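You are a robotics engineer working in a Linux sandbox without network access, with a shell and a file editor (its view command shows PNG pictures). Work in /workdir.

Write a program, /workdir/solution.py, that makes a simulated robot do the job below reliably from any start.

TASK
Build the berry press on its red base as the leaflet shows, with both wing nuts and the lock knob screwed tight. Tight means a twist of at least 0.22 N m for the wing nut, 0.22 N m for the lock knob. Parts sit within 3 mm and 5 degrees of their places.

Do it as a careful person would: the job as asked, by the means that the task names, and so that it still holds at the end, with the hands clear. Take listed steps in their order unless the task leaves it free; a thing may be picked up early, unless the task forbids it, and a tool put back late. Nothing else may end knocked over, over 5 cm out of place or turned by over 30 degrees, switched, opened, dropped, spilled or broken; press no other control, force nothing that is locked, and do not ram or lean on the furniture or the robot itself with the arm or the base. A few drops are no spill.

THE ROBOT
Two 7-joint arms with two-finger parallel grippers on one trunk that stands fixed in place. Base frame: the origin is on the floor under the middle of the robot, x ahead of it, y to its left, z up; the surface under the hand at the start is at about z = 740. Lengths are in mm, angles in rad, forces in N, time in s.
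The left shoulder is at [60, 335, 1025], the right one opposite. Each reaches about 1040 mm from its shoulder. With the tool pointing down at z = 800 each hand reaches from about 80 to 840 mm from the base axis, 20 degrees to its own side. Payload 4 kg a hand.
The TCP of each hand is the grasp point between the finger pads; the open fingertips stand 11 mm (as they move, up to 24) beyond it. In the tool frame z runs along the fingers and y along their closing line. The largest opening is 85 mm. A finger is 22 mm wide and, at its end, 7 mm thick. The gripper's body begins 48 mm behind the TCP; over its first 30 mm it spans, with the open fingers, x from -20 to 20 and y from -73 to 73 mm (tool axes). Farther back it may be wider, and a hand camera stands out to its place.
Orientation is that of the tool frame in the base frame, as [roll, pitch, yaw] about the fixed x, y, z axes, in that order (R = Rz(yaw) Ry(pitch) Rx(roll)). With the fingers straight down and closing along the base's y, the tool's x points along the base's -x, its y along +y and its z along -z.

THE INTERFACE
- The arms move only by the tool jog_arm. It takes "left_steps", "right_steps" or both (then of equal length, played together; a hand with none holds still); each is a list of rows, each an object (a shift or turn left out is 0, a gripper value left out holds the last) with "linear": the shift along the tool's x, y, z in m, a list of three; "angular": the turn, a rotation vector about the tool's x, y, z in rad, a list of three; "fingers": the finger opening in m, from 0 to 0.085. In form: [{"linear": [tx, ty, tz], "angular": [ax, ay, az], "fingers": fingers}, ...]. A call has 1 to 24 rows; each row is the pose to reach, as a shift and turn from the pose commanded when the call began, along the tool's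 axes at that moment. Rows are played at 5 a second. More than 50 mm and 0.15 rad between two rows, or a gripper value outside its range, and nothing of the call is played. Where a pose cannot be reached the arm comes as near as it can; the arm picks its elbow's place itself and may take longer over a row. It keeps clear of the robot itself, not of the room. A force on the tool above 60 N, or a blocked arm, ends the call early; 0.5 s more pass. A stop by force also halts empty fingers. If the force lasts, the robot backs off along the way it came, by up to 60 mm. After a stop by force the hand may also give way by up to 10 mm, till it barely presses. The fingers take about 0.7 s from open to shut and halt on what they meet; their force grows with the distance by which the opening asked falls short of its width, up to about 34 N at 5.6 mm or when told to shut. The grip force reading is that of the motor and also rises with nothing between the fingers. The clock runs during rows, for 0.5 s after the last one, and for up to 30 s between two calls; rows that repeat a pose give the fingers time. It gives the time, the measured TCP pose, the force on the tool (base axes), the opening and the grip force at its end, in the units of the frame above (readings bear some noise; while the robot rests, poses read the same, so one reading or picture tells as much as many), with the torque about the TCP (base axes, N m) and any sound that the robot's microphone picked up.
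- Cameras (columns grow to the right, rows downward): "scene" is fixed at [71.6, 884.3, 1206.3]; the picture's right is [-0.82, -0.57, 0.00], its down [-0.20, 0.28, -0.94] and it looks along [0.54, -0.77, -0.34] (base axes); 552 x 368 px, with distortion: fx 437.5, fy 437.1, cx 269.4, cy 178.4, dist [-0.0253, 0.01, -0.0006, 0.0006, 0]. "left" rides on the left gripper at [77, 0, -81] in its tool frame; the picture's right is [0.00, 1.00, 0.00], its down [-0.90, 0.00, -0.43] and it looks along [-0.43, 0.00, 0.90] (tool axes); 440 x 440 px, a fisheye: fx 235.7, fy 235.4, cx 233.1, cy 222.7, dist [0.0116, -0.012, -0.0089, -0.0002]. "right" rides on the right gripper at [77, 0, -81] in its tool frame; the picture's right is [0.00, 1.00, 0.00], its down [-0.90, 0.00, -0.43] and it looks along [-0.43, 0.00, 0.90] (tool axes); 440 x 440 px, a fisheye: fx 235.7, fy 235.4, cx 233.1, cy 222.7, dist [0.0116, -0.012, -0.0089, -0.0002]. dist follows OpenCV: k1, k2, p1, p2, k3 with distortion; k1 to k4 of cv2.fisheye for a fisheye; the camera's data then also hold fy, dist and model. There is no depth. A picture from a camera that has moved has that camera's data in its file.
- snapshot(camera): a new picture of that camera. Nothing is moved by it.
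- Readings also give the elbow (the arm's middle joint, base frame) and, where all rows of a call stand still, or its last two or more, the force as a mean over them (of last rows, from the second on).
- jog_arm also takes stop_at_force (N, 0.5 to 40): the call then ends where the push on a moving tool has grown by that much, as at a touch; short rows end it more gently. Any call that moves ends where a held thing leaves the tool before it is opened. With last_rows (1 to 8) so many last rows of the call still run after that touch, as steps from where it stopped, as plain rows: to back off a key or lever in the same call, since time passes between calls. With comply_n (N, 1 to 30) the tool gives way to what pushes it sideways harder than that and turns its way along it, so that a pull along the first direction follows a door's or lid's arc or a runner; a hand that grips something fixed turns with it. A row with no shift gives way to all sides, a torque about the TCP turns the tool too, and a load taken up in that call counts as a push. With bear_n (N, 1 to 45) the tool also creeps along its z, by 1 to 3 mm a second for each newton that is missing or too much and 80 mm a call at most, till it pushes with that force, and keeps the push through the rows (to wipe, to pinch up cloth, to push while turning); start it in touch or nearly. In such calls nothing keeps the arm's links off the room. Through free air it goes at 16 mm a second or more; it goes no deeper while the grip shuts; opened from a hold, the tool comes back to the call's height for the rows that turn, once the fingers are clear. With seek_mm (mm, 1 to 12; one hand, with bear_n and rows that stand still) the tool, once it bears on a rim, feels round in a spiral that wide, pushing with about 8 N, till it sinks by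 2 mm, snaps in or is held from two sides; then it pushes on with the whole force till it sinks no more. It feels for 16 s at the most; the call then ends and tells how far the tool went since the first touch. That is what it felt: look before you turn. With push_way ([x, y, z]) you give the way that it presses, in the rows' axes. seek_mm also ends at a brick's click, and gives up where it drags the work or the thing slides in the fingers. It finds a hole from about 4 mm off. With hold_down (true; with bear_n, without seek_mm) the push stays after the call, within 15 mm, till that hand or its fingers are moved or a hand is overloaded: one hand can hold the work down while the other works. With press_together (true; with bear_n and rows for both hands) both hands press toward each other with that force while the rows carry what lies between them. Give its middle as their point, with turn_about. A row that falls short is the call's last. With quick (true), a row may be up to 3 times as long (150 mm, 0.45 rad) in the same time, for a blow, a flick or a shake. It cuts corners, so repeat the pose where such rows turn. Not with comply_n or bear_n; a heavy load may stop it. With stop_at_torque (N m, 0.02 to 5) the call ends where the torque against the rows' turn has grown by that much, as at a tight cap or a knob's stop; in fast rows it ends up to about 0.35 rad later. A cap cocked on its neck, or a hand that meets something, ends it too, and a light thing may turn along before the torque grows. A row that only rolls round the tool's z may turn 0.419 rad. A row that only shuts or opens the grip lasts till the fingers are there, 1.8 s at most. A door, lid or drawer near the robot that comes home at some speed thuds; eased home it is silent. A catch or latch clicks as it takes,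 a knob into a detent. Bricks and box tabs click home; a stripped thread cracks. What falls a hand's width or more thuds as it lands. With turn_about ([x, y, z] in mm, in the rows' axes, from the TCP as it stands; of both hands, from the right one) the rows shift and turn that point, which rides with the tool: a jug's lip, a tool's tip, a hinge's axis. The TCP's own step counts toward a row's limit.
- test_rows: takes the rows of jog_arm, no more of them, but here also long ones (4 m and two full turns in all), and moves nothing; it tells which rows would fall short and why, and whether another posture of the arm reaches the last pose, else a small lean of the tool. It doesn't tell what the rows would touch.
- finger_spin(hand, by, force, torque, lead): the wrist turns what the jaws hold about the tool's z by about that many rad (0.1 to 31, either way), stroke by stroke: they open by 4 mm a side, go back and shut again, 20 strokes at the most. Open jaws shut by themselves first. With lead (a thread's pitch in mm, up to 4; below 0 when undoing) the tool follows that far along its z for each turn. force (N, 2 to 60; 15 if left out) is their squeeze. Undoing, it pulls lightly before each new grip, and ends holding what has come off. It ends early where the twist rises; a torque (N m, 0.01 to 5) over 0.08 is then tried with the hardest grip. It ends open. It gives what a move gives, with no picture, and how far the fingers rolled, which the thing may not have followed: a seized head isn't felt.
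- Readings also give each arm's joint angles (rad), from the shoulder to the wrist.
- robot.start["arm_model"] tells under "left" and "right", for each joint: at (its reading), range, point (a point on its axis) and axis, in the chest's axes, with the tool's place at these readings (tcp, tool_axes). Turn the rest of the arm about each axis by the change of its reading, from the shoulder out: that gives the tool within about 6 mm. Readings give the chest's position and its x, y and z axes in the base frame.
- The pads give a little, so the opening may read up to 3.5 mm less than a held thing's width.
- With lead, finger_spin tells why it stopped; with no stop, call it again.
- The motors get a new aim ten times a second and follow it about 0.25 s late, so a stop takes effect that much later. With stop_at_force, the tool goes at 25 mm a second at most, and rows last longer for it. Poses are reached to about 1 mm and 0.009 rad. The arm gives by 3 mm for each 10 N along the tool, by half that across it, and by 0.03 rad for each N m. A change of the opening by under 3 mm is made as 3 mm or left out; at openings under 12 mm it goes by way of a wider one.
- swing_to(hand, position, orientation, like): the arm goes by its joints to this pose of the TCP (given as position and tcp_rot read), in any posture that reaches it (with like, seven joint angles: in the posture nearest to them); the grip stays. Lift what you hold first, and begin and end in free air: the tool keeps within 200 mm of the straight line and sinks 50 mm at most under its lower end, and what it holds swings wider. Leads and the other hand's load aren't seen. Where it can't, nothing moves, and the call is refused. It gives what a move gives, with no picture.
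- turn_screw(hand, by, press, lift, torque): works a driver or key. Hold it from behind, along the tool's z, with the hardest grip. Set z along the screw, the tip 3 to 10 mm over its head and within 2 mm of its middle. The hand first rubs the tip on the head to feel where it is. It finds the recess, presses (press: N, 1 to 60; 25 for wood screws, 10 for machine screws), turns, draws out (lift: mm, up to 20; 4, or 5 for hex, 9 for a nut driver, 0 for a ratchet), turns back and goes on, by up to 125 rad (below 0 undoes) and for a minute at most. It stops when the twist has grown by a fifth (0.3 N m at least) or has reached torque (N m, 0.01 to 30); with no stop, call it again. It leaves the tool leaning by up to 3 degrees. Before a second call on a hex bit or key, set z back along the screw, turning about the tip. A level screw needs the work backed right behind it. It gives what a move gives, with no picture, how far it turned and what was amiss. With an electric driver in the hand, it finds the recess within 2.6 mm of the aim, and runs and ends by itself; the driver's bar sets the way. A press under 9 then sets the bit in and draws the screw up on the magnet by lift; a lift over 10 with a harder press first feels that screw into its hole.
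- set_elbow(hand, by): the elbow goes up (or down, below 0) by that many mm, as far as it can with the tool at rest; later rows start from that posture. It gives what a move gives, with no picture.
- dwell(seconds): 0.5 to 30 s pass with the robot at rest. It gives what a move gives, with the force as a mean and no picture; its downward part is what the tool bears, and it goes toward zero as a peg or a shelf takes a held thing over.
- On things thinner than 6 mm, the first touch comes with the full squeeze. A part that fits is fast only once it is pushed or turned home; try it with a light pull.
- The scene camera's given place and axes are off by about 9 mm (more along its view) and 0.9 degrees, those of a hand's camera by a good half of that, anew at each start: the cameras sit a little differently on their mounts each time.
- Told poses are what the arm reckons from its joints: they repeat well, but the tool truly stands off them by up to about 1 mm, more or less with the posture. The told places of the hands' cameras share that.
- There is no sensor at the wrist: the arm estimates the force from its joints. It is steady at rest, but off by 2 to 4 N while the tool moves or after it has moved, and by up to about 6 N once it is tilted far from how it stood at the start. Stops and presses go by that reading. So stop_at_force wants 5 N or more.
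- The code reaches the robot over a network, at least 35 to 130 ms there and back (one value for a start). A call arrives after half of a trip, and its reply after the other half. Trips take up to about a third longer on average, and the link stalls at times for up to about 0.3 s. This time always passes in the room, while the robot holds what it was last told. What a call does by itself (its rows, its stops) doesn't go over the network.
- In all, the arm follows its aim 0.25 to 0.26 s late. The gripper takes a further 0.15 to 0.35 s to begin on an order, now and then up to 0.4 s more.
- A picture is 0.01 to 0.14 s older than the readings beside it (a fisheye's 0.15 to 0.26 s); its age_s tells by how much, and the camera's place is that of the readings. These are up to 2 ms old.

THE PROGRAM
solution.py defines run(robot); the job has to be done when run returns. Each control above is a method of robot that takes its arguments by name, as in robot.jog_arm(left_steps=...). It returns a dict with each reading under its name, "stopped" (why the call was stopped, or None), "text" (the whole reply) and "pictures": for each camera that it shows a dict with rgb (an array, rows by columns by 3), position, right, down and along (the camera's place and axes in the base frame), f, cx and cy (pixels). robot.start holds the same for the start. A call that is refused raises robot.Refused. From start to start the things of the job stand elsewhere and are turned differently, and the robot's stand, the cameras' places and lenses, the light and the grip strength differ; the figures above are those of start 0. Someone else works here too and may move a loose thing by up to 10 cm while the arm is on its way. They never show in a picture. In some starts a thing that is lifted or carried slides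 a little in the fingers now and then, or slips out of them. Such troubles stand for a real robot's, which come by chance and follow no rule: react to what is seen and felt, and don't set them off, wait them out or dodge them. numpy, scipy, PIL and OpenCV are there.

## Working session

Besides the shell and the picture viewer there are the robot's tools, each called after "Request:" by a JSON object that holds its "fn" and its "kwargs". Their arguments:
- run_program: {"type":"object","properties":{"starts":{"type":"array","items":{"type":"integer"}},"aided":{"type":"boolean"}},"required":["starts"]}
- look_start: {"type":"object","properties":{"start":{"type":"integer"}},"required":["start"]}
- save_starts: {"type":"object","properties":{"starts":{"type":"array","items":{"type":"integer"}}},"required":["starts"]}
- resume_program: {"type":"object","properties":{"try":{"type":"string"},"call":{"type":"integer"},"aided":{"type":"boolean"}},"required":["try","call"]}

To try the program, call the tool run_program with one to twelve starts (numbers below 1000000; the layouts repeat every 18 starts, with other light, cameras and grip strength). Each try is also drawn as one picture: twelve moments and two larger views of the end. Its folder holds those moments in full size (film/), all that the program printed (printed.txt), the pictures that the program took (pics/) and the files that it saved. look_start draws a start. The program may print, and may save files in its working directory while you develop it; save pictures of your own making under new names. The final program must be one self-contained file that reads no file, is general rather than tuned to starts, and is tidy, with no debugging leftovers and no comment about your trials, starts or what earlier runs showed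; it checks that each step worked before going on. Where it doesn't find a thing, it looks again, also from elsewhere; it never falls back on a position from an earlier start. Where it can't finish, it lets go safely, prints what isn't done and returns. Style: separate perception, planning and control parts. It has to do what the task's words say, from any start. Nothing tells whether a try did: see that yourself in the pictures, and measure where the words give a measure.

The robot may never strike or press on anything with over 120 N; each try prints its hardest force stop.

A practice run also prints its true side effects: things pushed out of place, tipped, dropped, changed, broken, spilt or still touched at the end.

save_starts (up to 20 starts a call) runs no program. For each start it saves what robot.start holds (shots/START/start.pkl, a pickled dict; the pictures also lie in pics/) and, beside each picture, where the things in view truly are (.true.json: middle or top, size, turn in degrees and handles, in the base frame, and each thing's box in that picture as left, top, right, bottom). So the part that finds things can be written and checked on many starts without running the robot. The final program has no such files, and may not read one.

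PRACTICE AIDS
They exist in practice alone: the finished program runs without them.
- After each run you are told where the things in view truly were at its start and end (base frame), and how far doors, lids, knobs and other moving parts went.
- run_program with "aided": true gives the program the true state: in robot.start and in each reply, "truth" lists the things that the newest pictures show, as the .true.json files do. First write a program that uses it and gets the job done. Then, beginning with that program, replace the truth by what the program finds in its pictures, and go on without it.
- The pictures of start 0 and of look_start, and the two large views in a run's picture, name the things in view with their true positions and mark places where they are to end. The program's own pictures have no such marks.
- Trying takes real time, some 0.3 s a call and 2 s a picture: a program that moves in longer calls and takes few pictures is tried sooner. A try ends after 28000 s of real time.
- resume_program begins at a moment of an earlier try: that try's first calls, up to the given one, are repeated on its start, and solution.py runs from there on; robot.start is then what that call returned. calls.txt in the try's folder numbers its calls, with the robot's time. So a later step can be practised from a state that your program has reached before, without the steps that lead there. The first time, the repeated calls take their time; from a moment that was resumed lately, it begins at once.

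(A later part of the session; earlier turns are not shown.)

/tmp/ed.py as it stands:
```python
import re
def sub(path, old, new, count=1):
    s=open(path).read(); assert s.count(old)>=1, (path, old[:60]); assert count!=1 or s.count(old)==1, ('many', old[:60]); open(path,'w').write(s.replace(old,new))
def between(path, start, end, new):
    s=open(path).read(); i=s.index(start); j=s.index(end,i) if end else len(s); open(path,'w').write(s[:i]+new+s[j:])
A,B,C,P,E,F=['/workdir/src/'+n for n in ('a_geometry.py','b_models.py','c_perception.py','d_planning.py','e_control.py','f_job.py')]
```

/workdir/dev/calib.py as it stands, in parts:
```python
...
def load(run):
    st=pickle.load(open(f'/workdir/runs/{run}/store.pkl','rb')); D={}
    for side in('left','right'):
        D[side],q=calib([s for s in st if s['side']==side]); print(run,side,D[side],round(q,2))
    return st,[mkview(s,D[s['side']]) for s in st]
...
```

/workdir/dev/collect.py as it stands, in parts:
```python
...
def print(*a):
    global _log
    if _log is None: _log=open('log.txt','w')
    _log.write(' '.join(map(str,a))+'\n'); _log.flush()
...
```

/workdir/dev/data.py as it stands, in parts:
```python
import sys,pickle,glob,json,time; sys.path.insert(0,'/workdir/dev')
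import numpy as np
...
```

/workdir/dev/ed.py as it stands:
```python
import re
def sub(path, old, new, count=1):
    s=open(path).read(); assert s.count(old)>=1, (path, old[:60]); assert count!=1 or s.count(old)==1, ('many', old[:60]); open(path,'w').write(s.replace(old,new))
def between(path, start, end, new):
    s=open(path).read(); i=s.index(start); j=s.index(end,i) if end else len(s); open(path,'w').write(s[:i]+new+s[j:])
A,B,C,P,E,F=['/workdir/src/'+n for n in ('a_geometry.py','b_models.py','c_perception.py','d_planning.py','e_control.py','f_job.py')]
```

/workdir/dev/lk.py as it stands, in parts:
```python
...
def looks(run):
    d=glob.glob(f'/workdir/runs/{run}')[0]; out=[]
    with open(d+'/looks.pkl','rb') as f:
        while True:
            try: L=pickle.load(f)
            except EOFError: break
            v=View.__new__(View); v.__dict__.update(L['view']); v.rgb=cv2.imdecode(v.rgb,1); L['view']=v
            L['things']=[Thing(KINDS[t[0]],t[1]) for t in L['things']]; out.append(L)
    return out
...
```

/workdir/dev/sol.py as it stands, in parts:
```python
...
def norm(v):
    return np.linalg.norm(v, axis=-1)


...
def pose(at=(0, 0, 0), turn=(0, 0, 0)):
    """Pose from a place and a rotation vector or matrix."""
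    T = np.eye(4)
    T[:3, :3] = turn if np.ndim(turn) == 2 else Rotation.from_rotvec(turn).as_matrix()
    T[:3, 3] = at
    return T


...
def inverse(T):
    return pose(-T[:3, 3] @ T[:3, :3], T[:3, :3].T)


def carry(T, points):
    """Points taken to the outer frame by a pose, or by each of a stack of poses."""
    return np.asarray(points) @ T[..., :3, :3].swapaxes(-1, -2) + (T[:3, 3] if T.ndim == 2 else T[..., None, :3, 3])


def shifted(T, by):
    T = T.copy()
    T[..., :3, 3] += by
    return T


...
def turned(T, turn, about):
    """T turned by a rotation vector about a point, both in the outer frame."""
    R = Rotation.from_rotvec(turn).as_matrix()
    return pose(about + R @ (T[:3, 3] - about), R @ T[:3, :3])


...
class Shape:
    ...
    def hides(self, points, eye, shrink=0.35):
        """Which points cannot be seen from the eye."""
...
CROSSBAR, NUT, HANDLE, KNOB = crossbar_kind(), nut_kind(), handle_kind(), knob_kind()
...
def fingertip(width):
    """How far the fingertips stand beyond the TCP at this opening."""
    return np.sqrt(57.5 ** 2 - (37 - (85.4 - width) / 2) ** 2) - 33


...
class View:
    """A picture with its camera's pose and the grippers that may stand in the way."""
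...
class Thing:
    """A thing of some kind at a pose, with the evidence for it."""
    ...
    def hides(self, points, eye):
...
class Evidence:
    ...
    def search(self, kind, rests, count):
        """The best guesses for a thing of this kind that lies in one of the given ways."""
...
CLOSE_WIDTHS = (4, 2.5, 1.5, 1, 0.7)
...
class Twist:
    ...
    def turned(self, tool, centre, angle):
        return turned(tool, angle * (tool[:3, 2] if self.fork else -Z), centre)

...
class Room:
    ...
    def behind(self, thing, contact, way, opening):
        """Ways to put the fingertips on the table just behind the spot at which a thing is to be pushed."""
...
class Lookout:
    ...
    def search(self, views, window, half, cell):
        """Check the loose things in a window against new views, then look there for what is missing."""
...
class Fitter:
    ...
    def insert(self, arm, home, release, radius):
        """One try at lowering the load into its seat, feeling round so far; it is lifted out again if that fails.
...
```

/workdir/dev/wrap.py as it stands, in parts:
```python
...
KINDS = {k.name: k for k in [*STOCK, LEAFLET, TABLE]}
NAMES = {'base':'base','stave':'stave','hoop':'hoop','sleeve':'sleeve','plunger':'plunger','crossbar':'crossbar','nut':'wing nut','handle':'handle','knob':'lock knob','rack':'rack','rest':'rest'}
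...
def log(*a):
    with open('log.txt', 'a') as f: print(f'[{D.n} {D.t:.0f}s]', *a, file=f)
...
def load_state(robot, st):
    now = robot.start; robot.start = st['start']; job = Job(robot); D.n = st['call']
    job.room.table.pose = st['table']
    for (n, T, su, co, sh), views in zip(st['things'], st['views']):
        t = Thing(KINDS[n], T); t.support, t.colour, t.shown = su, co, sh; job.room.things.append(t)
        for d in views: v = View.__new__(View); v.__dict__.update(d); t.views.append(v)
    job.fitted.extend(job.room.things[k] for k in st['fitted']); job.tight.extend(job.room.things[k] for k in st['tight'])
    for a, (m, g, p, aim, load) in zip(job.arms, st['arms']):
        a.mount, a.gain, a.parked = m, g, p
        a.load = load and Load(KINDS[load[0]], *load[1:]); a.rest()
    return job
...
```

View /workdir/view/b.png

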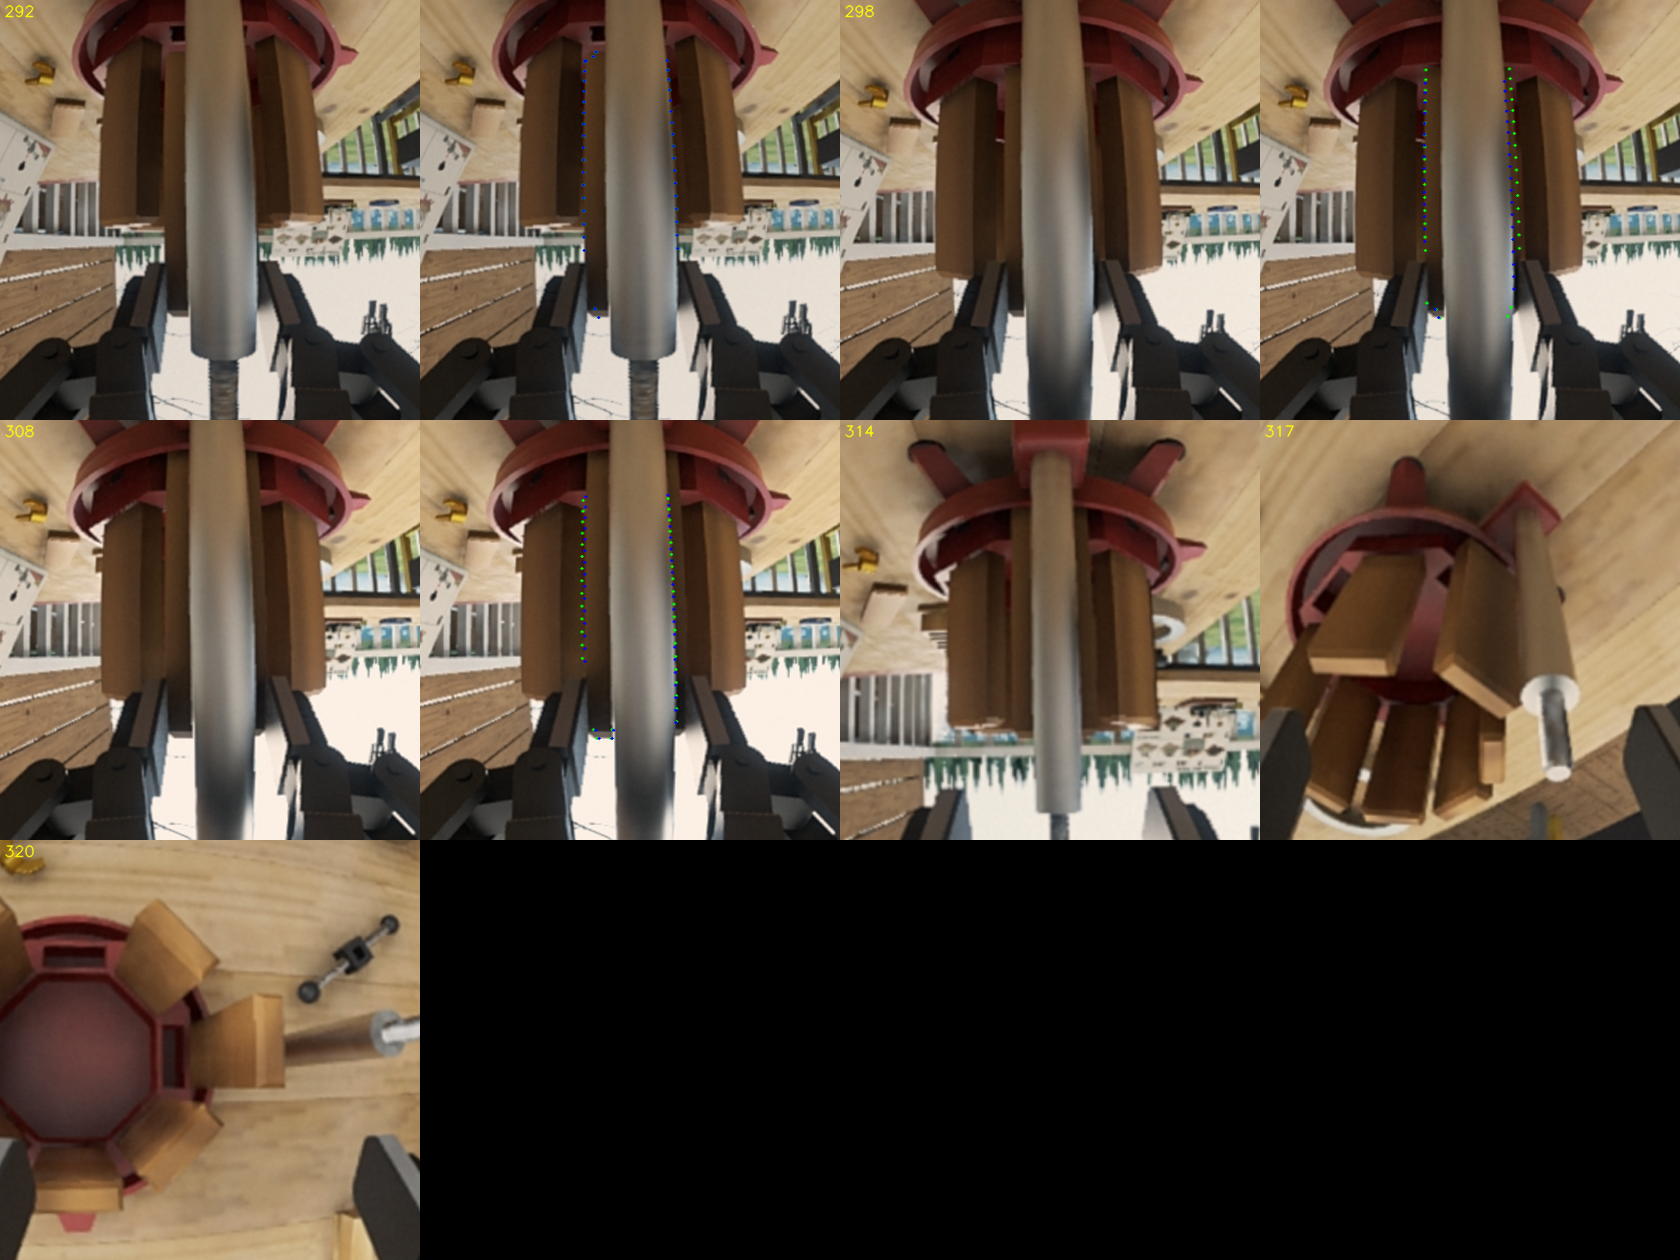

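```bash
cd /workdir; cat > dev/s1.py <<'EOF'
import re,glob,sys,numpy as np
arr=lambda s:np.array(s.split(),float)
n=0
for f in sorted(glob.glob(f'/workdir/runs/{sys.argv[1]}_start*/log.txt')):
    kind=None; first=False; prev=None
    for l in open(f):
        m=re.search(r'FETCH (.*?) at',l)
        if m: kind=m.group(1); first=True; prev=None
        m=re.search(r'^\[(\d+).*in hand support ([\d.]+) shown ([\d.]+) moved \[(.*?)\] turn \[(.*?)\](?: est-true \[(.*?)\])?',l)
        if m:
            n+=1; mv=arr(m.group(4)); tn=arr(m.group(5)); e=arr(m.group(6)) if m.group(6) else None
            if e is not None and np.linalg.norm(e)>25: e=None
            if (not first and np.linalg.norm(mv)>2.5) or (first and np.linalg.norm(mv)>5) or (e is not None and np.linalg.norm(e)>3.5):
                print(f.split('/')[-2][-4:],m.group(1),kind,'first' if first else '','su',m.group(2),'sh',m.group(3),'mv',mv,'tn',tn,'err',e,'prev',prev)
            first=False; prev=e
print(n)
EOF
python3 dev/s1.py '01[47]'
```

```text
3006 103 stave  su 0.76 sh 0.81 mv [1.  0.1 2.4] tn [ 0.   2.6 -0.1] err [-0.6 -0.1  0.3] prev [-0.7 -0.5  0.6]
3006 227 stave  su 0.74 sh 0.59 mv [ 2.8 -0.3 -1.9] tn [-0.1  3.2 -0.5] err [ 0.3  1.3 -2.9] prev [0.3 1.  0.5]
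3006 532 crossbar  su 0.70 sh 0.86 mv [-0.2 -0.2  3.4] tn [-0.1 -2.7 -0.2] err [ 0.1 -0.6  0.7] prev [-1.6 -1.1  1.1]
3006 839 lock knob  su 0.71 sh 0.85 mv [1.5 0.1 3.1] tn [ 0.  -0.2 -0. ] err None prev None
3007 70 stave  su 0.79 sh 0.90 mv [ 1.6 -0.   3.2] tn [-0.  -0.8 -0.1] err [ 1.   1.5 -3. ] prev [-0.   0.8  0.5]
3008 181 stave  su 0.72 sh 0.86 mv [ 2.6 -0.   1.5] tn [-0.1  2.7  0. ] err [ 0.9  0.1 -1.6] prev [0.7 0.1 1.1]
3009 110 stave  su 0.72 sh 0.86 mv [2.  0.1 4.8] tn [0.2 0.5 0.3] err [-0.3 -0.3 -0.2] prev [-0.6 -0.5 -0.4]
3009 410 stave  su 0.65 sh 0.88 mv [ 3.5 -0.1  0.9] tn [0.3 2.3 0.1] err [-0.8  0.8  1. ] prev [-0.8  0.7  0.2]
3009 427 stave  su 0.63 sh 0.81 mv [ 2.5 -1.1 -6.4] tn [-0.3 -0.   0.2] err [-3.9 -4.1 -4.5] prev [-1.5  0.1 -2.7]
3009 431 stave  su 0.63 sh 0.88 mv [0.  0.1 0.2] tn [ 0.  0. -0.] err [-3.8 -3.5 -4.2] prev [-3.9 -4.1 -4.5]
3009 438 stave  su 0.67 sh 0.84 mv [-7.1  0.9 -0.7] tn [-0.9 -0.7 -0.4] err [-2.1 -0.7 -0.4] prev [-3.8 -3.5 -4.2]
3009 577 sleeve  su 0.56 sh 0.60 mv [-13.5  -0.    9.6] tn [ 1.7 -6.9  0.8] err [ 1.  -7.7 -7.8] prev [-0.6 -0.2 -1.1]
3009 581 sleeve  su 0.56 sh 0.60 mv [-0.5 -0.2  4.9] tn [1.2 1.  0.5] err [ 1.3 -9.1 -9.5] prev [ 1.  -7.7 -7.8]
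3009 588 sleeve  su 0.53 sh 0.59 mv [-0.2  0.6 -1.9] tn [0.1 0.1 0.1] err [ 1.4 -7.7 -9.1] prev [ 1.3 -9.1 -9.5]
3009 592 sleeve  su 0.56 sh 0.59 mv [ 0.1 -0.3 -0.2] tn [-0.2 -0.  -0.1] err [ 1.5 -7.3 -8.3] prev [ 1.4 -7.7 -9.1]
3009 599 sleeve  su 0.54 sh 0.62 mv [-1.1 -0.8  0.6] tn [-0.3 -0.1 -0.2] err [ 3.8 -7.2 -8.6] prev [ 1.5 -7.3 -8.3]
3009 605 sleeve  su 0.67 sh 0.58 mv [ 4.2 -4.6 -7.3] tn [2.7 1.7 1.5] err [ 1.1 -0.5 -1.7] prev [ 3.8 -7.2 -8.6]
3009 636 plunger  su 0.58 sh 0.88 mv [ 2.8 -0.2 -0.4] tn [0.2 1.6 0.1] err [ 0.3  1.5 -1.6] prev [-1.1  1.  -2.2]
3009 667 crossbar  su 0.59 sh 0.82 mv [ 0.4 -0.   2.8] tn [-0.1  0.3 -0.2] err [0.3 1.7 2.5] prev [-0.4  1.3  0.3]
3010 560 sleeve  su 0.71 sh 0.61 mv [ 1.3  1.6 -3.7] tn [-1.9  1.   0. ] err [ 0.6  0.1 -0.1] prev [ 1.1 -0.1 -0.6]
3010 602 plunger  su 0.58 sh 0.69 mv [ 0.1  0.1 -0.2] tn [-0.1 -0.1 -0. ] err [-1.1 -1.4 -3.2] prev [-1.7 -0.7 -2.7]
3013 213 stave  su 0.72 sh 0.52 mv [-21.7  -1.7  22. ] tn [ -2.5 -29.3   0.4] err None prev [-1.2  0.   0.7]
3013 220 stave  su 0.51 sh 0.58 mv [ 16.1   1.  -14.2] tn [ 1.7 16.3 -1.4] err [ 0.6 -4.4  1. ] prev None
3013 224 stave  su 0.56 sh 0.52 mv [-5.8  1.1  6.2] tn [ 0.5 -1.9  0.4] err [-1.3  2.9 -0.4] prev [ 0.6 -4.4  1. ]
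3014 299 stave  su 0.75 sh 0.62 mv [-4.4 -1.   4.7] tn [ 0.2 -0.2 -0.5] err [-0.5 -6.2  1.8] prev [ 0.9 -0.4  0.7]
3014 305 stave  su 0.76 sh 0.62 mv [ 3.3  0.4 -5.5] tn [0.5 2.9 0.6] err [ 0.3 -0.7  0.6] prev [-0.5 -6.2  1.8]
3015 195 stave  su 0.76 sh 0.86 mv [-3.2  0.3  4.3] tn [ 0.1 -2.8  0.5] err [ 1.  -0.6  0.8] prev [-0.3  0.7  0.2]
3015 261 stave first su 0.73 sh 0.85 mv [-0.6  0.2 -4.5] tn [ 0.2 -1.6 -0. ] err [-2.2 -0.1  3.9] prev None
3015 266 stave  su 0.69 sh 0.83 mv [-1.   0.3  4.5] tn [0.4 2.3 0.3] err [-0.2  0.3  2.1] prev [-2.2 -0.1  3.9]
3015 304 stave  su 0.70 sh 0.67 mv [ 4.5 -0.4  1.2] tn [0.1 0.9 0.2] err [-3.3  0.3 -2.2] prev [ 0.1 -0.   0.2]
3015 330 stave  su 0.55 sh 0.80 mv [-0.1 -0.2  4.6] tn [-0.7  4.6  0.5] err [0.3 0.5 0.3] prev [ 1.  -0.1  0.7]
3015 395 stave  su 0.72 sh 0.91 mv [-2.4  0.1  2.8] tn [ 0.3 -3.5 -0.3] err [-1.4  1.8  0.6] prev [ 0.1  0.2 -0. ]
3015 552 crossbar  su 0.67 sh 0.67 mv [-0.9  0.4  5.9] tn [ 0.7 -0.5  0.5] err [ 0.2 -0.8  0.7] prev [-0.1  0.7  1. ]
3015 888 lock knob  su 0.64 sh 0.85 mv [ 1.5 -0.   3.5] tn [ 0.  0. -0.] err None prev None
3016 176 stave  su 0.74 sh 0.93 mv [-4.2  0.1 -0.6] tn [ 0.5 -1.2  0.6] err [ 0.2 -0.2  4.3] prev [ 1.1 -1.7  0.5]
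3016 180 stave  su 0.77 sh 0.88 mv [-0.1  0.2 -2.8] tn [-0.8  1.   0.1] err [ 0.6 -1.3  7.3] prev [ 0.2 -0.2  4.3]
3016 186 stave  su 0.78 sh 0.87 mv [1.1 0.5 5. ] tn [-0.5 -4.5 -0.1] err [ 0.9 -0.1  1.3] prev [ 0.6 -1.3  7.3]
3017 224 stave  su 0.88 sh 0.61 mv [-10.2  -1.5  11.1] tn [-0.7 -0.8 -0.5] err [-0.3 14.5  3.4] prev [-0.8 -0.4 -0.4]
3017 228 stave  su 0.81 sh 0.67 mv [ 0.   0.1 -0.1] tn [ 0.  0. -0.] err [-0.1 15.2  3.8] prev [-0.3 14.5  3.4]
3017 234 stave  su 0.67 sh 0.70 mv [  9.8   1.5 -11.6] tn [1.  4.4 0.9] err [-0.4  1.   1.2] prev [-0.1 15.2  3.8]
3017 244 stave  su 0.80 sh 0.67 mv [-15.4  -2.2  12.8] tn [-1.3 -1.  -0.9] err [ 0.8 19.6  9.5] prev [-0.6  1.1  1.3]
3017 254 stave  su 0.69 sh 0.85 mv [ 15.    2.1 -13.8] tn [0.7 3.5 0.7] err [0.5 0.2 1.6] prev [ 0.8 19.6  9.5]
3017 264 stave  su 0.72 sh 0.61 mv [ 1.4  0.7 -4.2] tn [0.3 4.6 1.1] err [0.1 0.9 1.6] prev [0.2 0.2 1.1]
3017 387 stave  su 0.67 sh 0.75 mv [-2.6 -0.4  0.2] tn [ 0.7 -3.   0.9] err [0.5 2.1 0.5] prev [ 0.2 -0.1 -0. ]
3017 393 stave  su 0.64 sh 0.71 mv [ 3.8  0.5 -3.5] tn [-0.9  4.5 -0.4] err [ 0.5 -1.2  1. ] prev [0.5 2.1 0.5]
3017 403 stave  su 0.75 sh 0.58 mv [-5.6 -0.6  1.9] tn [-0.5  1.8 -1.3] err [0.2 5.3 1.3] prev [ 0.2 -0.8  1. ]
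3017 546 plunger first su 0.63 sh 0.84 mv [-1.8  0.2  2.7] tn [0.7 0.6 0.2] err [-2.1 -0.3 -2.8] prev None
3017 557 plunger  su 0.60 sh 0.61 mv [-0.   0.2  0.2] tn [-0.   0.2  0. ] err [-1.2 -1.  -3.2] prev [-1.2 -0.7 -2.9]
3018 189 stave  su 0.71 sh 0.88 mv [-1.1 -0.2  2.8] tn [ 0.3 -2.4 -0. ] err [ 0.4 -1.7  0.2] prev [ 1.2  0.3 -0.6]
3018 469 stave  su 0.72 sh 0.88 mv [-2.9  0.   3.7] tn [ 0.2 -1.9  0.1] err [-0.3  1.9  1.7] prev [-1.2  0.3 -0.7]
3018 614 plunger  su 0.75 sh 0.72 mv [-2.3 -0.7  1.2] tn [0.9 1.3 0.6] err [ 0.  -0.5 -0.5] prev [-0.6 -0.6 -2.4]
3018 654 crossbar  su 0.73 sh 0.43 mv [-2.6 -0.1  0.1] tn [ 0.6 -3.2 -0. ] err [-0.3 -0.8 -2.4] prev [ 0.1 -0.4 -1.1]
3019 117 stave  su 0.78 sh 0.53 mv [-1.2 -0.7  5.6] tn [-0.3 -0.2  0.1] err None prev None
3019 123 stave  su 0.67 sh 0.44 mv [ 1.9  0.7 -3.8] tn [-0.  -1.9 -0.5] err None prev None
3019 317 stave  su 0.72 sh 0.86 mv [ 0.4 -0.4 -2.9] tn [-1.3  2.7 -1.5] err [-0.   0.4  0.3] prev [-0.5  1.4  0.6]
3019 633 plunger first su 0.52 sh 0.84 mv [-1.3  0.2  2.2] tn [0.4 0.2 0.1] err [-2.8  0.4 -2.6] prev None
3020 179 stave  su 0.61 sh 0.55 mv [ 2.7  0.6 -4.3] tn [ 1.1 -0.   0.3] err [-0.8  4.5  2.8] prev [-0.7  0.7  0.7]
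3021 279 stave first su 0.46 sh 0.88 mv [1.5 0.8 0.9] tn [0.  0.6 0.3] err [-4.1  0.5  0.4] prev None
3021 283 stave  su 0.69 sh 0.85 mv [ 1.  -0.1  3.1] tn [0.4 2.5 0.3] err [-0.6  2.1  1. ] prev [-4.1  0.5  0.4]
3021 293 stave  su 0.75 sh 0.64 mv [-7.5 -1.7  8.6] tn [-1.1  1.1 -0.5] err [ 1.  14.7  4.9] prev [-0.   2.1  1.6]
3021 297 stave  su 0.76 sh 0.68 mv [ 1.3  0.5 -1.7] tn [ 0.3  1.7 -0.1] err [ 1.1 12.2  4. ] prev [ 1.  14.7  4.9]
3021 303 stave  su 0.61 sh 0.75 mv [  8.    1.7 -10.8] tn [ 0.7 -0.3  0.2] err [-0.5  1.8  2. ] prev [ 1.1 12.2  4. ]
3021 313 stave  su 0.73 sh 0.55 mv [ 0.8  0.4 -2.8] tn [-0.1  0.8  0.5] err [-1.3  2.2  0.5] prev [-0.5  0.8  0.8]
3021 464 plunger first su 0.49 sh 0.84 mv [-2.   0.4  3.5] tn [0.2 0.6 0.1] err [-1.9  0.6 -3.6] prev None
3021 704 wing nut  su 0.66 sh 0.39 mv [-5.   0.1 -1.7] tn [ 1.8  1.8 -1.2] err [ 0.7 -0.9 -2.3] prev [-0.5 -1.  -0.6]
3023 115 stave  su 0.79 sh 0.51 mv [ 2.3  0.3 -1.7] tn [-0.1 -0.1 -0.1] err [ 1.5  3.1 -1.7] prev [0.8 1.2 0.5]
3034 308 stave  su 0.80 sh 0.84 mv [-3.7  0.   0.4] tn [ 0.  -1.1 -0.1] err [-0.4 -0.7 -1.2] prev [-1.4 -0.5 -0.3]
3034 425 stave  su 0.63 sh 0.70 mv [ 2.6 -0.5 -0.8] tn [0.9 2.5 0.9] err [-1.   1.6  1. ] prev [1.  0.6 0.8]
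3034 506 plunger first su 0.56 sh 0.92 mv [-1.4  0.3  2.7] tn [0.2 0.6 0. ] err [-1.1  2.3 -2.6] prev None
3034 517 plunger  su 0.53 sh 0.59 mv [-0.4  0.   0.1] tn [-0.  -0.2 -0. ] err [-2.2  1.6 -2.3] prev [-1.6  0.7 -2.2]
3036 101 stave  su 0.63 sh 0.86 mv [1.4 0.1 4.1] tn [0.5 0.4 0.8] err [1.8 1.  0.1] prev [-0.9  1.3 -0.1]
3036 135 stave  su 0.70 sh 0.82 mv [3.  0.  3.2] tn [ 0.1  2.1 -0.7] err [ 1.4  1.5 -0.1] prev [-0.7  1.2 -0. ]
3036 139 stave  su 0.68 sh 0.89 mv [4.1 0.1 2.7] tn [0.4 2.1 0.3] err [1.4 1.7 0.9] prev [ 1.4  1.5 -0.1]
3037 183 stave  su 0.74 sh 0.77 mv [-2.2  0.2  1.4] tn [-0.   0.9 -0.2] err [-0.8  2.1  1.8] prev [ 0.1 -0.4 -0.6]
3037 187 stave  su 0.71 sh 0.64 mv [-0.1 -0.  -0.3] tn [ 0.  0. -0.] err [-0.3  3.   2.1] prev [-0.8  2.1  1.8]
3039 298 stave  su 0.80 sh 0.55 mv [-5.2 -0.9  5.8] tn [-0.4 -0.7 -0.3] err [-0.1  9.   1.1] prev [-0.5  1.1 -0.9]
3039 302 stave  su 0.75 sh 0.63 mv [-0.3 -0.2  0.5] tn [-0. -0.  0.] err [0.6 9.6 1. ] prev [-0.1  9.   1.1]
3039 308 stave  su 0.80 sh 0.61 mv [-3.7 -0.3  3.2] tn [-0.2  0.8  0.1] err [ 0.4 15.7  1.8] prev [0.6 9.6 1. ]
3040 181 stave  su 0.82 sh 0.52 mv [-3.9 -1.   4.4] tn [-0.2  0.6 -0.3] err [1.5 5.5 1.7] prev [-1.1  0.1  1. ]
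3040 327 stave  su 0.54 sh 0.42 mv [ 0.1 -0.1 -0. ] tn [-0.  0.  0.] err [ 0.7 -0.  -3.7] prev [ 0.6  0.5 -0.4]
3040 392 stave  su 0.75 sh 0.93 mv [ 7.8 -1.   6.7] tn [ 1.1  9.4 -0.2] err [-1.4 -6.4 -5. ] prev [-0.6  0.4 -0.6]
3040 396 stave  su 0.72 sh 0.85 mv [-6.6  1.7 -4.3] tn [-2.1 -8.2  0.6] err [ 0.1  0.4 -0.2] prev [-1.4 -6.4 -5. ]
1466
```

```bash
cd /workdir; sed -n 1,194p src/c_perception.py | grep -v "^$" | sed -n 1,175p
```

```text
# ======================================================================================
# Perception: cameras, edge fits of the models, and the search for things on the table
# ======================================================================================
CAMERA = pose([77, 0, -81], np.array([[0, -0.90266, -0.43035], [1, 0, 0], [0, -0.43035, 0.90266]]))
TABLE_COLOUR = np.array([180.0, 150.0, 110.0])
TO_CHANNELS = np.array([[1, 1, 1], [3, -3, 0], [0, 3, -3]], np.float32).T / 3
# Outline of the open gripper as its own camera sees it: ends of straight pieces, tool frame.
GRIPPER_OUTLINE = np.reshape([
    8.98, -48.67, 9.74, 8.61, -44.75, 9.78, 3.08, -43.3, 12.18, -9.84, -43.47, 12.43,
    -13.01, -43.48, 6.42, -12.99, -43.43, -23.51, 9.33, -44.89, 3.1, 9.29, -44.91, -0.3,
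    5.07, -57.07, -3.06, 5.46, -56.9, -22.69, 5.55, -66.94, -32.54, 5.6, -62.05, -30.77,
    10.42, -74.77, -42.83, 10.76, -72.39, -58.59, 10.6, -71.14, -34.5, 10.65, -69.44, -34.16,
    15.65, -39.83, -55.76, 15.79, -31.72, -65.22, -13.4, -62.26, -44.49, -13.51, -59.91, -63.26,
    6.24, -22.41, -53.11, 6.42, -20.51, -51.61, 6.26, -19.08, -50.66, 6.1, -16.32, -49.43,
    8.55, -13.67, -48.18, 8.63, -7.7, -48.24, 8.64, -4.81, -49.1, 8.74, -0.34, -50.33], (-1, 2, 3))
OUTLINE_BIAS = pose([0.85, 0, 0], Y * -0.0015)
def told_pose(picture):
    u, _, vt = np.linalg.svd(np.column_stack([picture['right'], picture['down'], picture['along']]))
    return pose(picture['position'], u @ vt)
def tint_of(name, channels):
    """How well (0..1) colours, given as brightness, red - green and green - blue, suit a tint."""
    light = channels[..., 0]
    red, yellow = channels[..., 1] / (light + 12), channels[..., 2] / (light + 12)
    if name == 'red':
        return ramp(red - 1.5 * yellow, 0.0, 0.3)
    if name == 'oak':
        return ramp(red, 0.08, 0.16) * ramp(yellow - 0.4 * red, 0, 0.05) * ramp(yellow - red, 0.3, 0.2)
    if name == 'brass':
        return ramp(yellow, 0.42, 0.6)
    if name == 'black':
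        return ramp(light, 115, 80) * ramp(np.maximum(red, yellow), 0.2, 0.1)
    return ramp(light, 60, 90) * ramp(np.maximum(red, yellow), 0.21, 0.13)
class View:
    """A picture with its camera's pose and the grippers that may stand in the way."""
    def __init__(self, picture, camera, grippers=()):
        self.camera, self.eye, self.grippers = camera, camera[:3, 3], grippers
        self.focal = np.array([picture['f'], picture['fy']])
        self.centre = np.array([picture['cx'], picture['cy']])
        self.dist, self.fisheye = np.array(picture['dist'], float), picture['model'] == 'fisheye'
        self.rgb = picture['rgb']
        self.gain = np.ones(3)
    @property
    def channels(self):
        return cv2.transform(self.rgb.astype(np.float32), (TO_CHANNELS.T * self.gain).astype(np.float32))
    def project(self, points):
        p = (points - self.eye) @ self.camera[:3, :3]
        k = self.dist
        if self.fisheye:
            off = np.hypot(p[..., 0], p[..., 1]) + 1e-9
            angle = np.arctan2(off, p[..., 2])
            a2 = np.minimum(angle, 1.2) ** 2
            scale = angle * (1 + a2 * (k[0] + a2 * (k[1] + a2 * (k[2] + a2 * k[3])))) / off
        else:
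            depth = np.maximum(p[..., 2], 1e-3)
            r2 = np.minimum((p[..., 0] ** 2 + p[..., 1] ** 2) / depth ** 2, 2)
            scale = (1 + r2 * (k[0] + r2 * k[1])) / depth
        return p[..., :2] * scale[..., None] * self.focal + self.centre
    def in_frame(self, pixels):
        u, v = pixels[..., 0], pixels[..., 1]
        inside = (u > 3) & (v > 3) & (u < self.rgb.shape[1] - 4) & (v < self.rgb.shape[0] - 4)
        return inside & (np.hypot(u - self.centre[0], v - self.centre[1]) < 236) if self.fisheye else inside
    def sees(self, points, others=()):
        """Which points are in the picture and hidden by no gripper and none of the other things."""
        seen = self.in_frame(self.project(points))
        for width, T in self.grippers:
            if seen.any():
                back = inverse(T)
                seen[seen] = ~gripper_shape(width).hides(carry(back, points[seen]), carry(back, self.eye), -0.7)
        for other in others:
            seen[seen] = ~other.hides(points[seen], self.eye)
        return seen
    @staticmethod
    def sample(image, pixels, how=cv2.INTER_LINEAR):
        flat = pixels.astype(np.float32).reshape(len(pixels), -1, 2)
        return cv2.remap(image, flat, None, how).reshape(pixels.shape[:-1] + image.shape[2:])
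    def colours(self, pixels, how=cv2.INTER_LINEAR):
        return (self.sample(self.rgb, pixels, how) * self.gain).astype(np.float32) @ TO_CHANNELS
    def balance(self, table):
        """Scale the colours so that the bare table top looks the same in every picture."""
        top = carry(table, lattice(np.arange(-330, 331, 15), np.arange(-540, 541, 15), [0]))
        top = top[norm(top - self.eye) < 600]
        top = top[self.sees(top)]
        if len(top) > 30:
            rgb = self.sample(self.rgb, self.project(top)).astype(float) + 1
            warm = rgb[(rgb[:, 0] > 1.15 * rgb[:, 2]) & (rgb[:, 1] > 0.7 * rgb[:, 0])]
            if len(warm) > 20:
                self.gain = TABLE_COLOUR / np.median(warm[warm[:, 1] >= np.percentile(warm[:, 1], 30)], axis=0)
    def edges_near(self, points, tangents, reach):
        """Edges across the given lines: the lines' normals, and offsets (px) and weights of edges."""
        pixels = self.project(points)
        along = unit(self.project(points + 0.05 * tangents) - pixels)
        normal = along[:, ::-1] * [1, -1]
        steps = np.arange(-reach - 1.5, reach + 1.51, 0.5)
        spots = pixels[:, None, None] + normal[:, None, None] * steps[:, None, None] \
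            + along[:, None, None] * np.array([-1.2, 0, 1.2])[:, None]
        profile = self.colours(spots, cv2.INTER_CUBIC).mean(2)
        slope = norm(profile[:, 3:] - profile[:, :-3]) / np.sqrt((profile[:, 3:, 0] + profile[:, :-3, 0] + 30) / 110)
        before, here, after = slope[:, :-2], slope[:, 1:-1], slope[:, 2:]
        peak = (here >= before) & (here > after)
        offset = steps[2:-3] + 0.25 + 0.25 * peak * (before - after) / np.minimum(before - 2 * here + after, -1e-6)
        return normal, offset, peak * here ** 2 / (here ** 2 + 64)
    def slopes(self, points, normal):
        """How far (px) each point moves along its normal for each mm that it is shifted."""
        pixels = self.project(points)
        return np.column_stack([((self.project(points + 0.01 * axis) - pixels) * normal).sum(1) for axis in (X, Y, Z)]) * 100
def settle_on_edges(jacobian, offsets, weights, width, prior, pull):
    """The step that lays lines on the edges near them, and the certainty of that step."""
    step = np.zeros(len(prior))
    for _ in range(6):
        near = weights * np.exp(-0.5 * ((offsets - (jacobian @ step)[:, None]) / width) ** 2)
        found = near.sum(1)
        target = (near * offsets).sum(1) / (found + 1e-9)
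        weighted = jacobian.T * (found / (found + 0.15) / width ** 2)
        certainty = weighted @ jacobian + prior
        step = np.linalg.solve(certainty, weighted @ target + prior @ pull)
    return step, certainty
def calibrate_mount(pictures):
    """The camera's pose on its hand, from the outline of the open gripper in its pictures."""
    grey = np.sort([p['rgb'].mean(2, dtype=np.float32) for p in pictures], axis=0)[len(pictures) // 2:].mean(0)
    picture = dict(pictures[0], rgb=np.dstack([grey] * 3))
    pieces = np.vstack([GRIPPER_OUTLINE, GRIPPER_OUTLINE * [1, -1, 1]])
    run = pieces[:, 1] - pieces[:, 0]
    points = np.vstack([pieces[:, 0] + share * run for share in (0.1, 0.5, 0.9)])
    tangents = np.tile(unit(run), (3, 1))
    def view(error):
        return View(picture, CAMERA @ pose(error[:3], error[3:] / 300))
    error, random = np.zeros(6), np.random.RandomState(0)
    normal = view(error).edges_near(points, tangents, 1)[0]
    slope = np.dstack([cv2.Sobel(cv2.GaussianBlur(grey, (0, 0), 1.3), cv2.CV_32F, *d) for d in ((1, 0), (0, 1))])
    for spread in (1, 0.4, 0.15):
        tries = error + random.randn(1200, 6) * [5, 5, 5, 3, 3, 3] * spread
        found = View.sample(slope, np.array([view(e).project(points) for e in tries]))
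        error = tries[np.sqrt(abs((found * normal).sum(2))).sum(1).argmax()]
    for width in (2, 1.5, 1, 0.7, 0.6):
        pixels = view(error).project(points)
        normal, offsets, weights = view(error).edges_near(points, tangents, np.ceil(3 * width))
        weights[(pixels[:, 1] > 434) | (norm(pixels - view(error).centre) > 244)] = 0
        jacobian = np.column_stack([((view(error + 1e-3 * e).project(points) - pixels) * normal).sum(1) * 1e3
                                    for e in np.eye(6)])
        error = error + settle_on_edges(jacobian, offsets, weights, width, np.eye(6) / 25, -error)[0]
    return view(error).camera @ OUTLINE_BIAS
def camera_pose(picture, tool, mount):
    """The camera's pose; both told orientations are rounded, so their mean is used."""
    return pose(tool[:3, 3], blend(tool, told_pose(picture) @ inverse(CAMERA), 0.5)[:3, :3]) @ mount
class Thing:
    """A thing of some kind at a pose, with the evidence for it."""
    def __init__(self, kind, T):
        self.kind, self.pose = kind, T
        self.support = self.colour = self.shown = 0.0
        self.views = []
    @property
    def middle(self):
        return carry(self.pose, self.kind.middle)
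    @property
    def score(self):
        return self.support * (0.3 + 0.7 * self.colour) * min(1, 0.6 + self.shown)
    def hides(self, points, eye):
        hidden = np.zeros(len(points), bool)
        ray = points - eye
        share = np.clip(ray @ (self.middle - eye) / (ray ** 2).sum(1), 0, 1)
        near = norm(eye + share[:, None] * ray - self.middle) < self.kind.radius
```

```bash
cd /workdir/dev; cat > /tmp/e3.py <<'EOF'
import sys; sys.path.insert(0,'/workdir/dev')
from ed import *
sub(C,"""        self.gain = np.ones(3)

    @property
    def channels""","""        self.gain, self.margin = np.ones(3), 0.0

    def wary(self, margin):
        \"\"\"The same view, but blind close beside things in front, whose outlines are easily taken for those behind.\"\"\"
        view = copy.copy(self)
        view.margin = margin
        return view

    @property
    def channels""")
sub(C,"""        for other in others:
            seen[seen] = ~other.hides(points[seen], self.eye)
""","""        for other, aside in itertools.product(others, {-self.margin, self.margin}):
            seen[seen] = ~other.hides(points[seen], self.eye + aside * self.camera[:3, 0])
""")
EOF
python3 /tmp/e3.py; sed -i "s/v.rgb=cv2.imdecode(v.rgb,1); L\['view'\]=v/v.rgb=cv2.imdecode(v.rgb,1); v.margin=0.; L['view']=v/" lk.py; sed -i "s/v.__dict__.update(d); t.views.append(v)/v.__dict__.update(d); v.margin = 0.; t.views.append(v)/" wrap.py; grep -n "__dict__.update" *.py | grep -v "^sol.py" | cut -c1-80; python3 build.py
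cat > h0.py <<'EOF'
# collect the in-hand looks
from lk import *
seqs=[]
for d in sorted(glob.glob('/workdir/runs/01[47]_start*')):
    fetches=[int(l[1:].split()[0]) for l in open(d+'/log.txt') if 'FETCH' in l]; last=None
    with open(d+'/looks.pkl','rb') as f:
        while True:
            try: L=pickle.load(f)
            except EOFError: break
            if L['load']:
                k=max(n for n in fetches if n<L['call'])
                if k!=last: seqs.append((d[-4:],[])); last=k
                L['truth']=[t for t in L['truth'] if NAMES.get(t['name'].split()[-1])==L['load'][0]]
                seqs[-1][1].append(L)
for h in (0,1): pickle.dump(seqs[h::2],open(f'/tmp/hand{h}.pkl','wb'))
print(len(seqs))
EOF
python3 h0.py
cat > h1.py <<'EOF'
# replay of in-hand fits: h1.py half variant...
from lk import *
import hv
cv2.setNumThreads(1)
seqs=pickle.load(open(f'/tmp/hand{sys.argv[1]}.pkl','rb'))
for name in sys.argv[2:]:
    fn=eval('hv.'+name); out=[]
    for run,LS in seqs:
        kind,held,width=LS[0]['load']; kind=KINDS[kind]
        if os.environ.get('K') and kind.name not in os.environ['K']: continue
        for k,L in enumerate(LS):
            v=View.__new__(View); v.__dict__.update(L['view']); v.rgb=cv2.imdecode(v.rgb,1); v.margin=0.
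            if v.grippers[0][0]<0.4*width: continue
            things=[Thing(KINDS[t[0]],t[1]) for t in L['things']]; T=L['tool']@held
            t=fn(kind,T,L['tool'],carry(L['tool'],Z*(fingertip(width)-7)),v,things,0.4 if k else 1.2)
            if t.support>0.3: held=inverse(L['tool'])@t.pose
            th=Thing(kind,L['tool']@held); tr=min(L['truth'],key=lambda t:norm(t['centre']-th.middle),default=None)
            if tr and norm(tr['centre']-th.middle)<30:
                tilt=np.degrees(np.arccos(min(abs(th.pose[2,2]),1))); tt=min(tr['tilt'],180-tr['tilt'])
                out.append((run,L['call'],kind.name,k,th.middle-tr['centre'],tilt-tt,t.support,t.shown,abs(th.pose[2,2])>.95))
    pickle.dump(out,open(f'/tmp/h_{name}_{sys.argv[1]}.pkl','wb'))
EOF
cat > h2.py <<'EOF'
import pickle,sys,numpy as np
np.set_printoptions(suppress=True,precision=1)
for name in sys.argv[1:]:
    if name=='-v': continue
    R=sum((pickle.load(open(f'/tmp/h_{name}_{h}.pkl','rb')) for h in (0,1)),[])
    for grp in ('stave','other'):
        S=[r for r in R if (r[2]=='stave')==(grp=='stave') and r[3]>0]
        if not S: continue
        e=np.array([np.linalg.norm(r[4][:2]) for r in S]); z=np.array([abs(r[4][2]) for r in S]); t=np.array([abs(r[5]) for r in S])
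        print(f'{name:28s}{grp:6s}n={len(S)} xy rms {np.sqrt((e**2).mean()):.2f} >2.5:{(e>2.5).sum()} >3.5:{(e>3.5).sum()} >6:{(e>6).sum()} | z rms {np.sqrt((z**2).mean()):.2f} >3:{(z>3).sum()} >5:{(z>5).sum()} | tilt>2:{(t>2).sum()} >4:{(t>4).sum()}')
    if '-v' in sys.argv:
        for r in sorted(R,key=lambda r:r[:2]):
            if r[3] and (np.linalg.norm(r[4])>4 or abs(r[5])>4): print('   ',*r[:5],f'{r[5]:.0f} su {r[6]:.2f} sh {r[7]:.2f}')
EOF
cat > hv.py <<'EOF'
from sol import *
old=fit_in_hand
def make(margin=0,side=0.0,free=2.0,down=0.012,need=0.08,ysd=0.6,least=0.3):
    def fit(kind,T,tool,pinch,view,others,doubt):
        view=view.wary(margin); axes=tool[:3,:3]
        steady = doubt * np.array([1, 0.6, 1, 0.008, 0.008, 0.008])
        loose = np.array([3, ysd, 3, 0.03, 0.1, 0.03]) * np.repeat([1, {KNOB: 0.05, NUT: 3}.get(kind, 1)], 3)
        swings = (0,) if kind is KNOB else (0, 0.15, -0.15, 0.35, -0.35, 0.6, -0.6)
        guesses = [shifted(turned(T, swing * tool[:3, 1], pinch), -Z * slide) for swing in swings for slide in (0, 6)]
        best = Thing(kind, T).fit([view], steady, others, CLOSE_WIDTHS[2:], axes)
        needed = best.support + need
        for guess in guesses:
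            if best.support < 0.72:
                other = Thing(kind, guess).fit([view], loose, others, CLOSE_WIDTHS, axes)
                slid = carry(other.pose @ inverse(T), pinch) - pinch
                merit = other.support - down * max(norm(slid) - 5, 0) - side*max(norm(np.r_[slid[:2],max(slid[2],0)])-free-2*doubt,0)
                if merit > needed and other.shown > least:
                    best, needed = other, merit + 0.02
        return best
    return fit
EOF
cat > h.sh <<'EOF'
#!/bin/bash
export OMP_NUM_THREADS=1 OPENBLAS_NUM_THREADS=1; cd /workdir/dev
python3 h1.py 0 "$@" & python3 h1.py 1 "$@"; wait; python3 h2.py "$@"
EOF
chmod +x h.sh; grep -n "^import\|^from" data.py; time ./h.sh old 'make(6)' 'make(0,.05)' 'make(6,.05)'
```

```text
ba.py:8:    v=View.__new__(View); v.__dict__.update(v0.__dict__)
lk.py:11:            v=View.__new__(View); v.__dict__.update(L['view']); v.rgb=c
wrap.py:49:        for d in views: v = View.__new__(View); v.__dict__.update(d);
442
1:import sys,pickle,glob,json,time; sys.path.insert(0,'/workdir/dev')
2:import numpy as npTraceback (most recent call last):
  File "/workdir/dev/h1.py", line 10, in <module>
    if os.environ.get('K') and kind.name not in os.environ['K']: continue
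       ^^
NameError: name 'os' is not defined. Did you forget to import 'os'?
Traceback (most recent call last):
  File "/workdir/dev/h1.py", line 10, in <module>
    if os.environ.get('K') and kind.name not in os.environ['K']: continue
       ^^
NameError: name 'os' is not defined. Did you forget to import 'os'?
Traceback (most recent call last):
  File "/workdir/dev/h2.py", line 5, in <module>
    R=sum((pickle.load(open(f'/tmp/h_{name}_{h}.pkl','rb')) for h in (0,1)),[])
  File "/workdir/dev/h2.py", line 5, in <genexpr>
    R=sum((pickle.load(open(f'/tmp/h_{name}_{h}.pkl','rb')) for h in (0,1)),[])
                       ~~~~^^^^^^^^^^^^^^^^^^^^^^^^^^^^^^^
FileNotFoundError: [Errno 2] No such file or directory: '/tmp/h_old_0.pkl'

real	0m1.671s
user	0m1.578s
sys	0m0.382s
```

```bash
cd /workdir/dev; sed -i 's/^import hv/import hv,os/' h1.py; time ./h.sh old 'make(6)' 'make(0,.05)' 'make(6,.05)'
```

```text
Still running in the background as job /tmp/bash_jobs.1000/42409b581d93 (pid 12296).
```

```bash
J=/tmp/bash_jobs.1000/42409b581d93; cat $J/rc 2>/dev/null; cat $J/stdout $J/stderr; ls /tmp/h_*; ps aux | grep "[h]1.py" | wc -l
```

```text
0
old                         stave n=652 xy rms 2.05 >2.5:25 >3.5:16 >6:9 | z rms 1.04 >3:12 >5:1 | tilt>2:24 >4:3
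old                         other n=315 xy rms 1.47 >2.5:7 >3.5:5 >6:5 | z rms 1.47 >3:7 >5:5 | tilt>2:12 >4:6
make(6)                     stave n=652 xy rms 1.20 >2.5:13 >3.5:4 >6:1 | z rms 0.96 >3:7 >5:1 | tilt>2:21 >4:3
make(6)                     other n=315 xy rms 1.47 >2.5:7 >3.5:5 >6:5 | z rms 1.47 >3:7 >5:5 | tilt>2:11 >4:5
make(0,.05)                 stave n=652 xy rms 1.20 >2.5:12 >3.5:4 >6:1 | z rms 1.19 >3:14 >5:4 | tilt>2:19 >4:3
make(0,.05)                 other n=315 xy rms 1.57 >2.5:9 >3.5:7 >6:7 | z rms 1.61 >3:9 >5:7 | tilt>2:14 >4:6
make(6,.05)                 stave n=652 xy rms 1.20 >2.5:13 >3.5:4 >6:1 | z rms 1.19 >3:15 >5:4 | tilt>2:18 >4:4
make(6,.05)                 other n=315 xy rms 1.57 >2.5:9 >3.5:7 >6:7 | z rms 1.61 >3:9 >5:7 | tilt>2:13 >4:5

real	10m55.319s
user	17m49.619s
sys	0m0.757s
/tmp/h_make(0,.05)_0.pkl
/tmp/h_make(0,.05)_1.pkl
/tmp/h_make(6)_0.pkl
/tmp/h_make(6)_1.pkl
/tmp/h_make(6,.05)_0.pkl
/tmp/h_make(6,.05)_1.pkl
/tmp/h_old_0.pkl
/tmp/h_old_1.pkl
0
```

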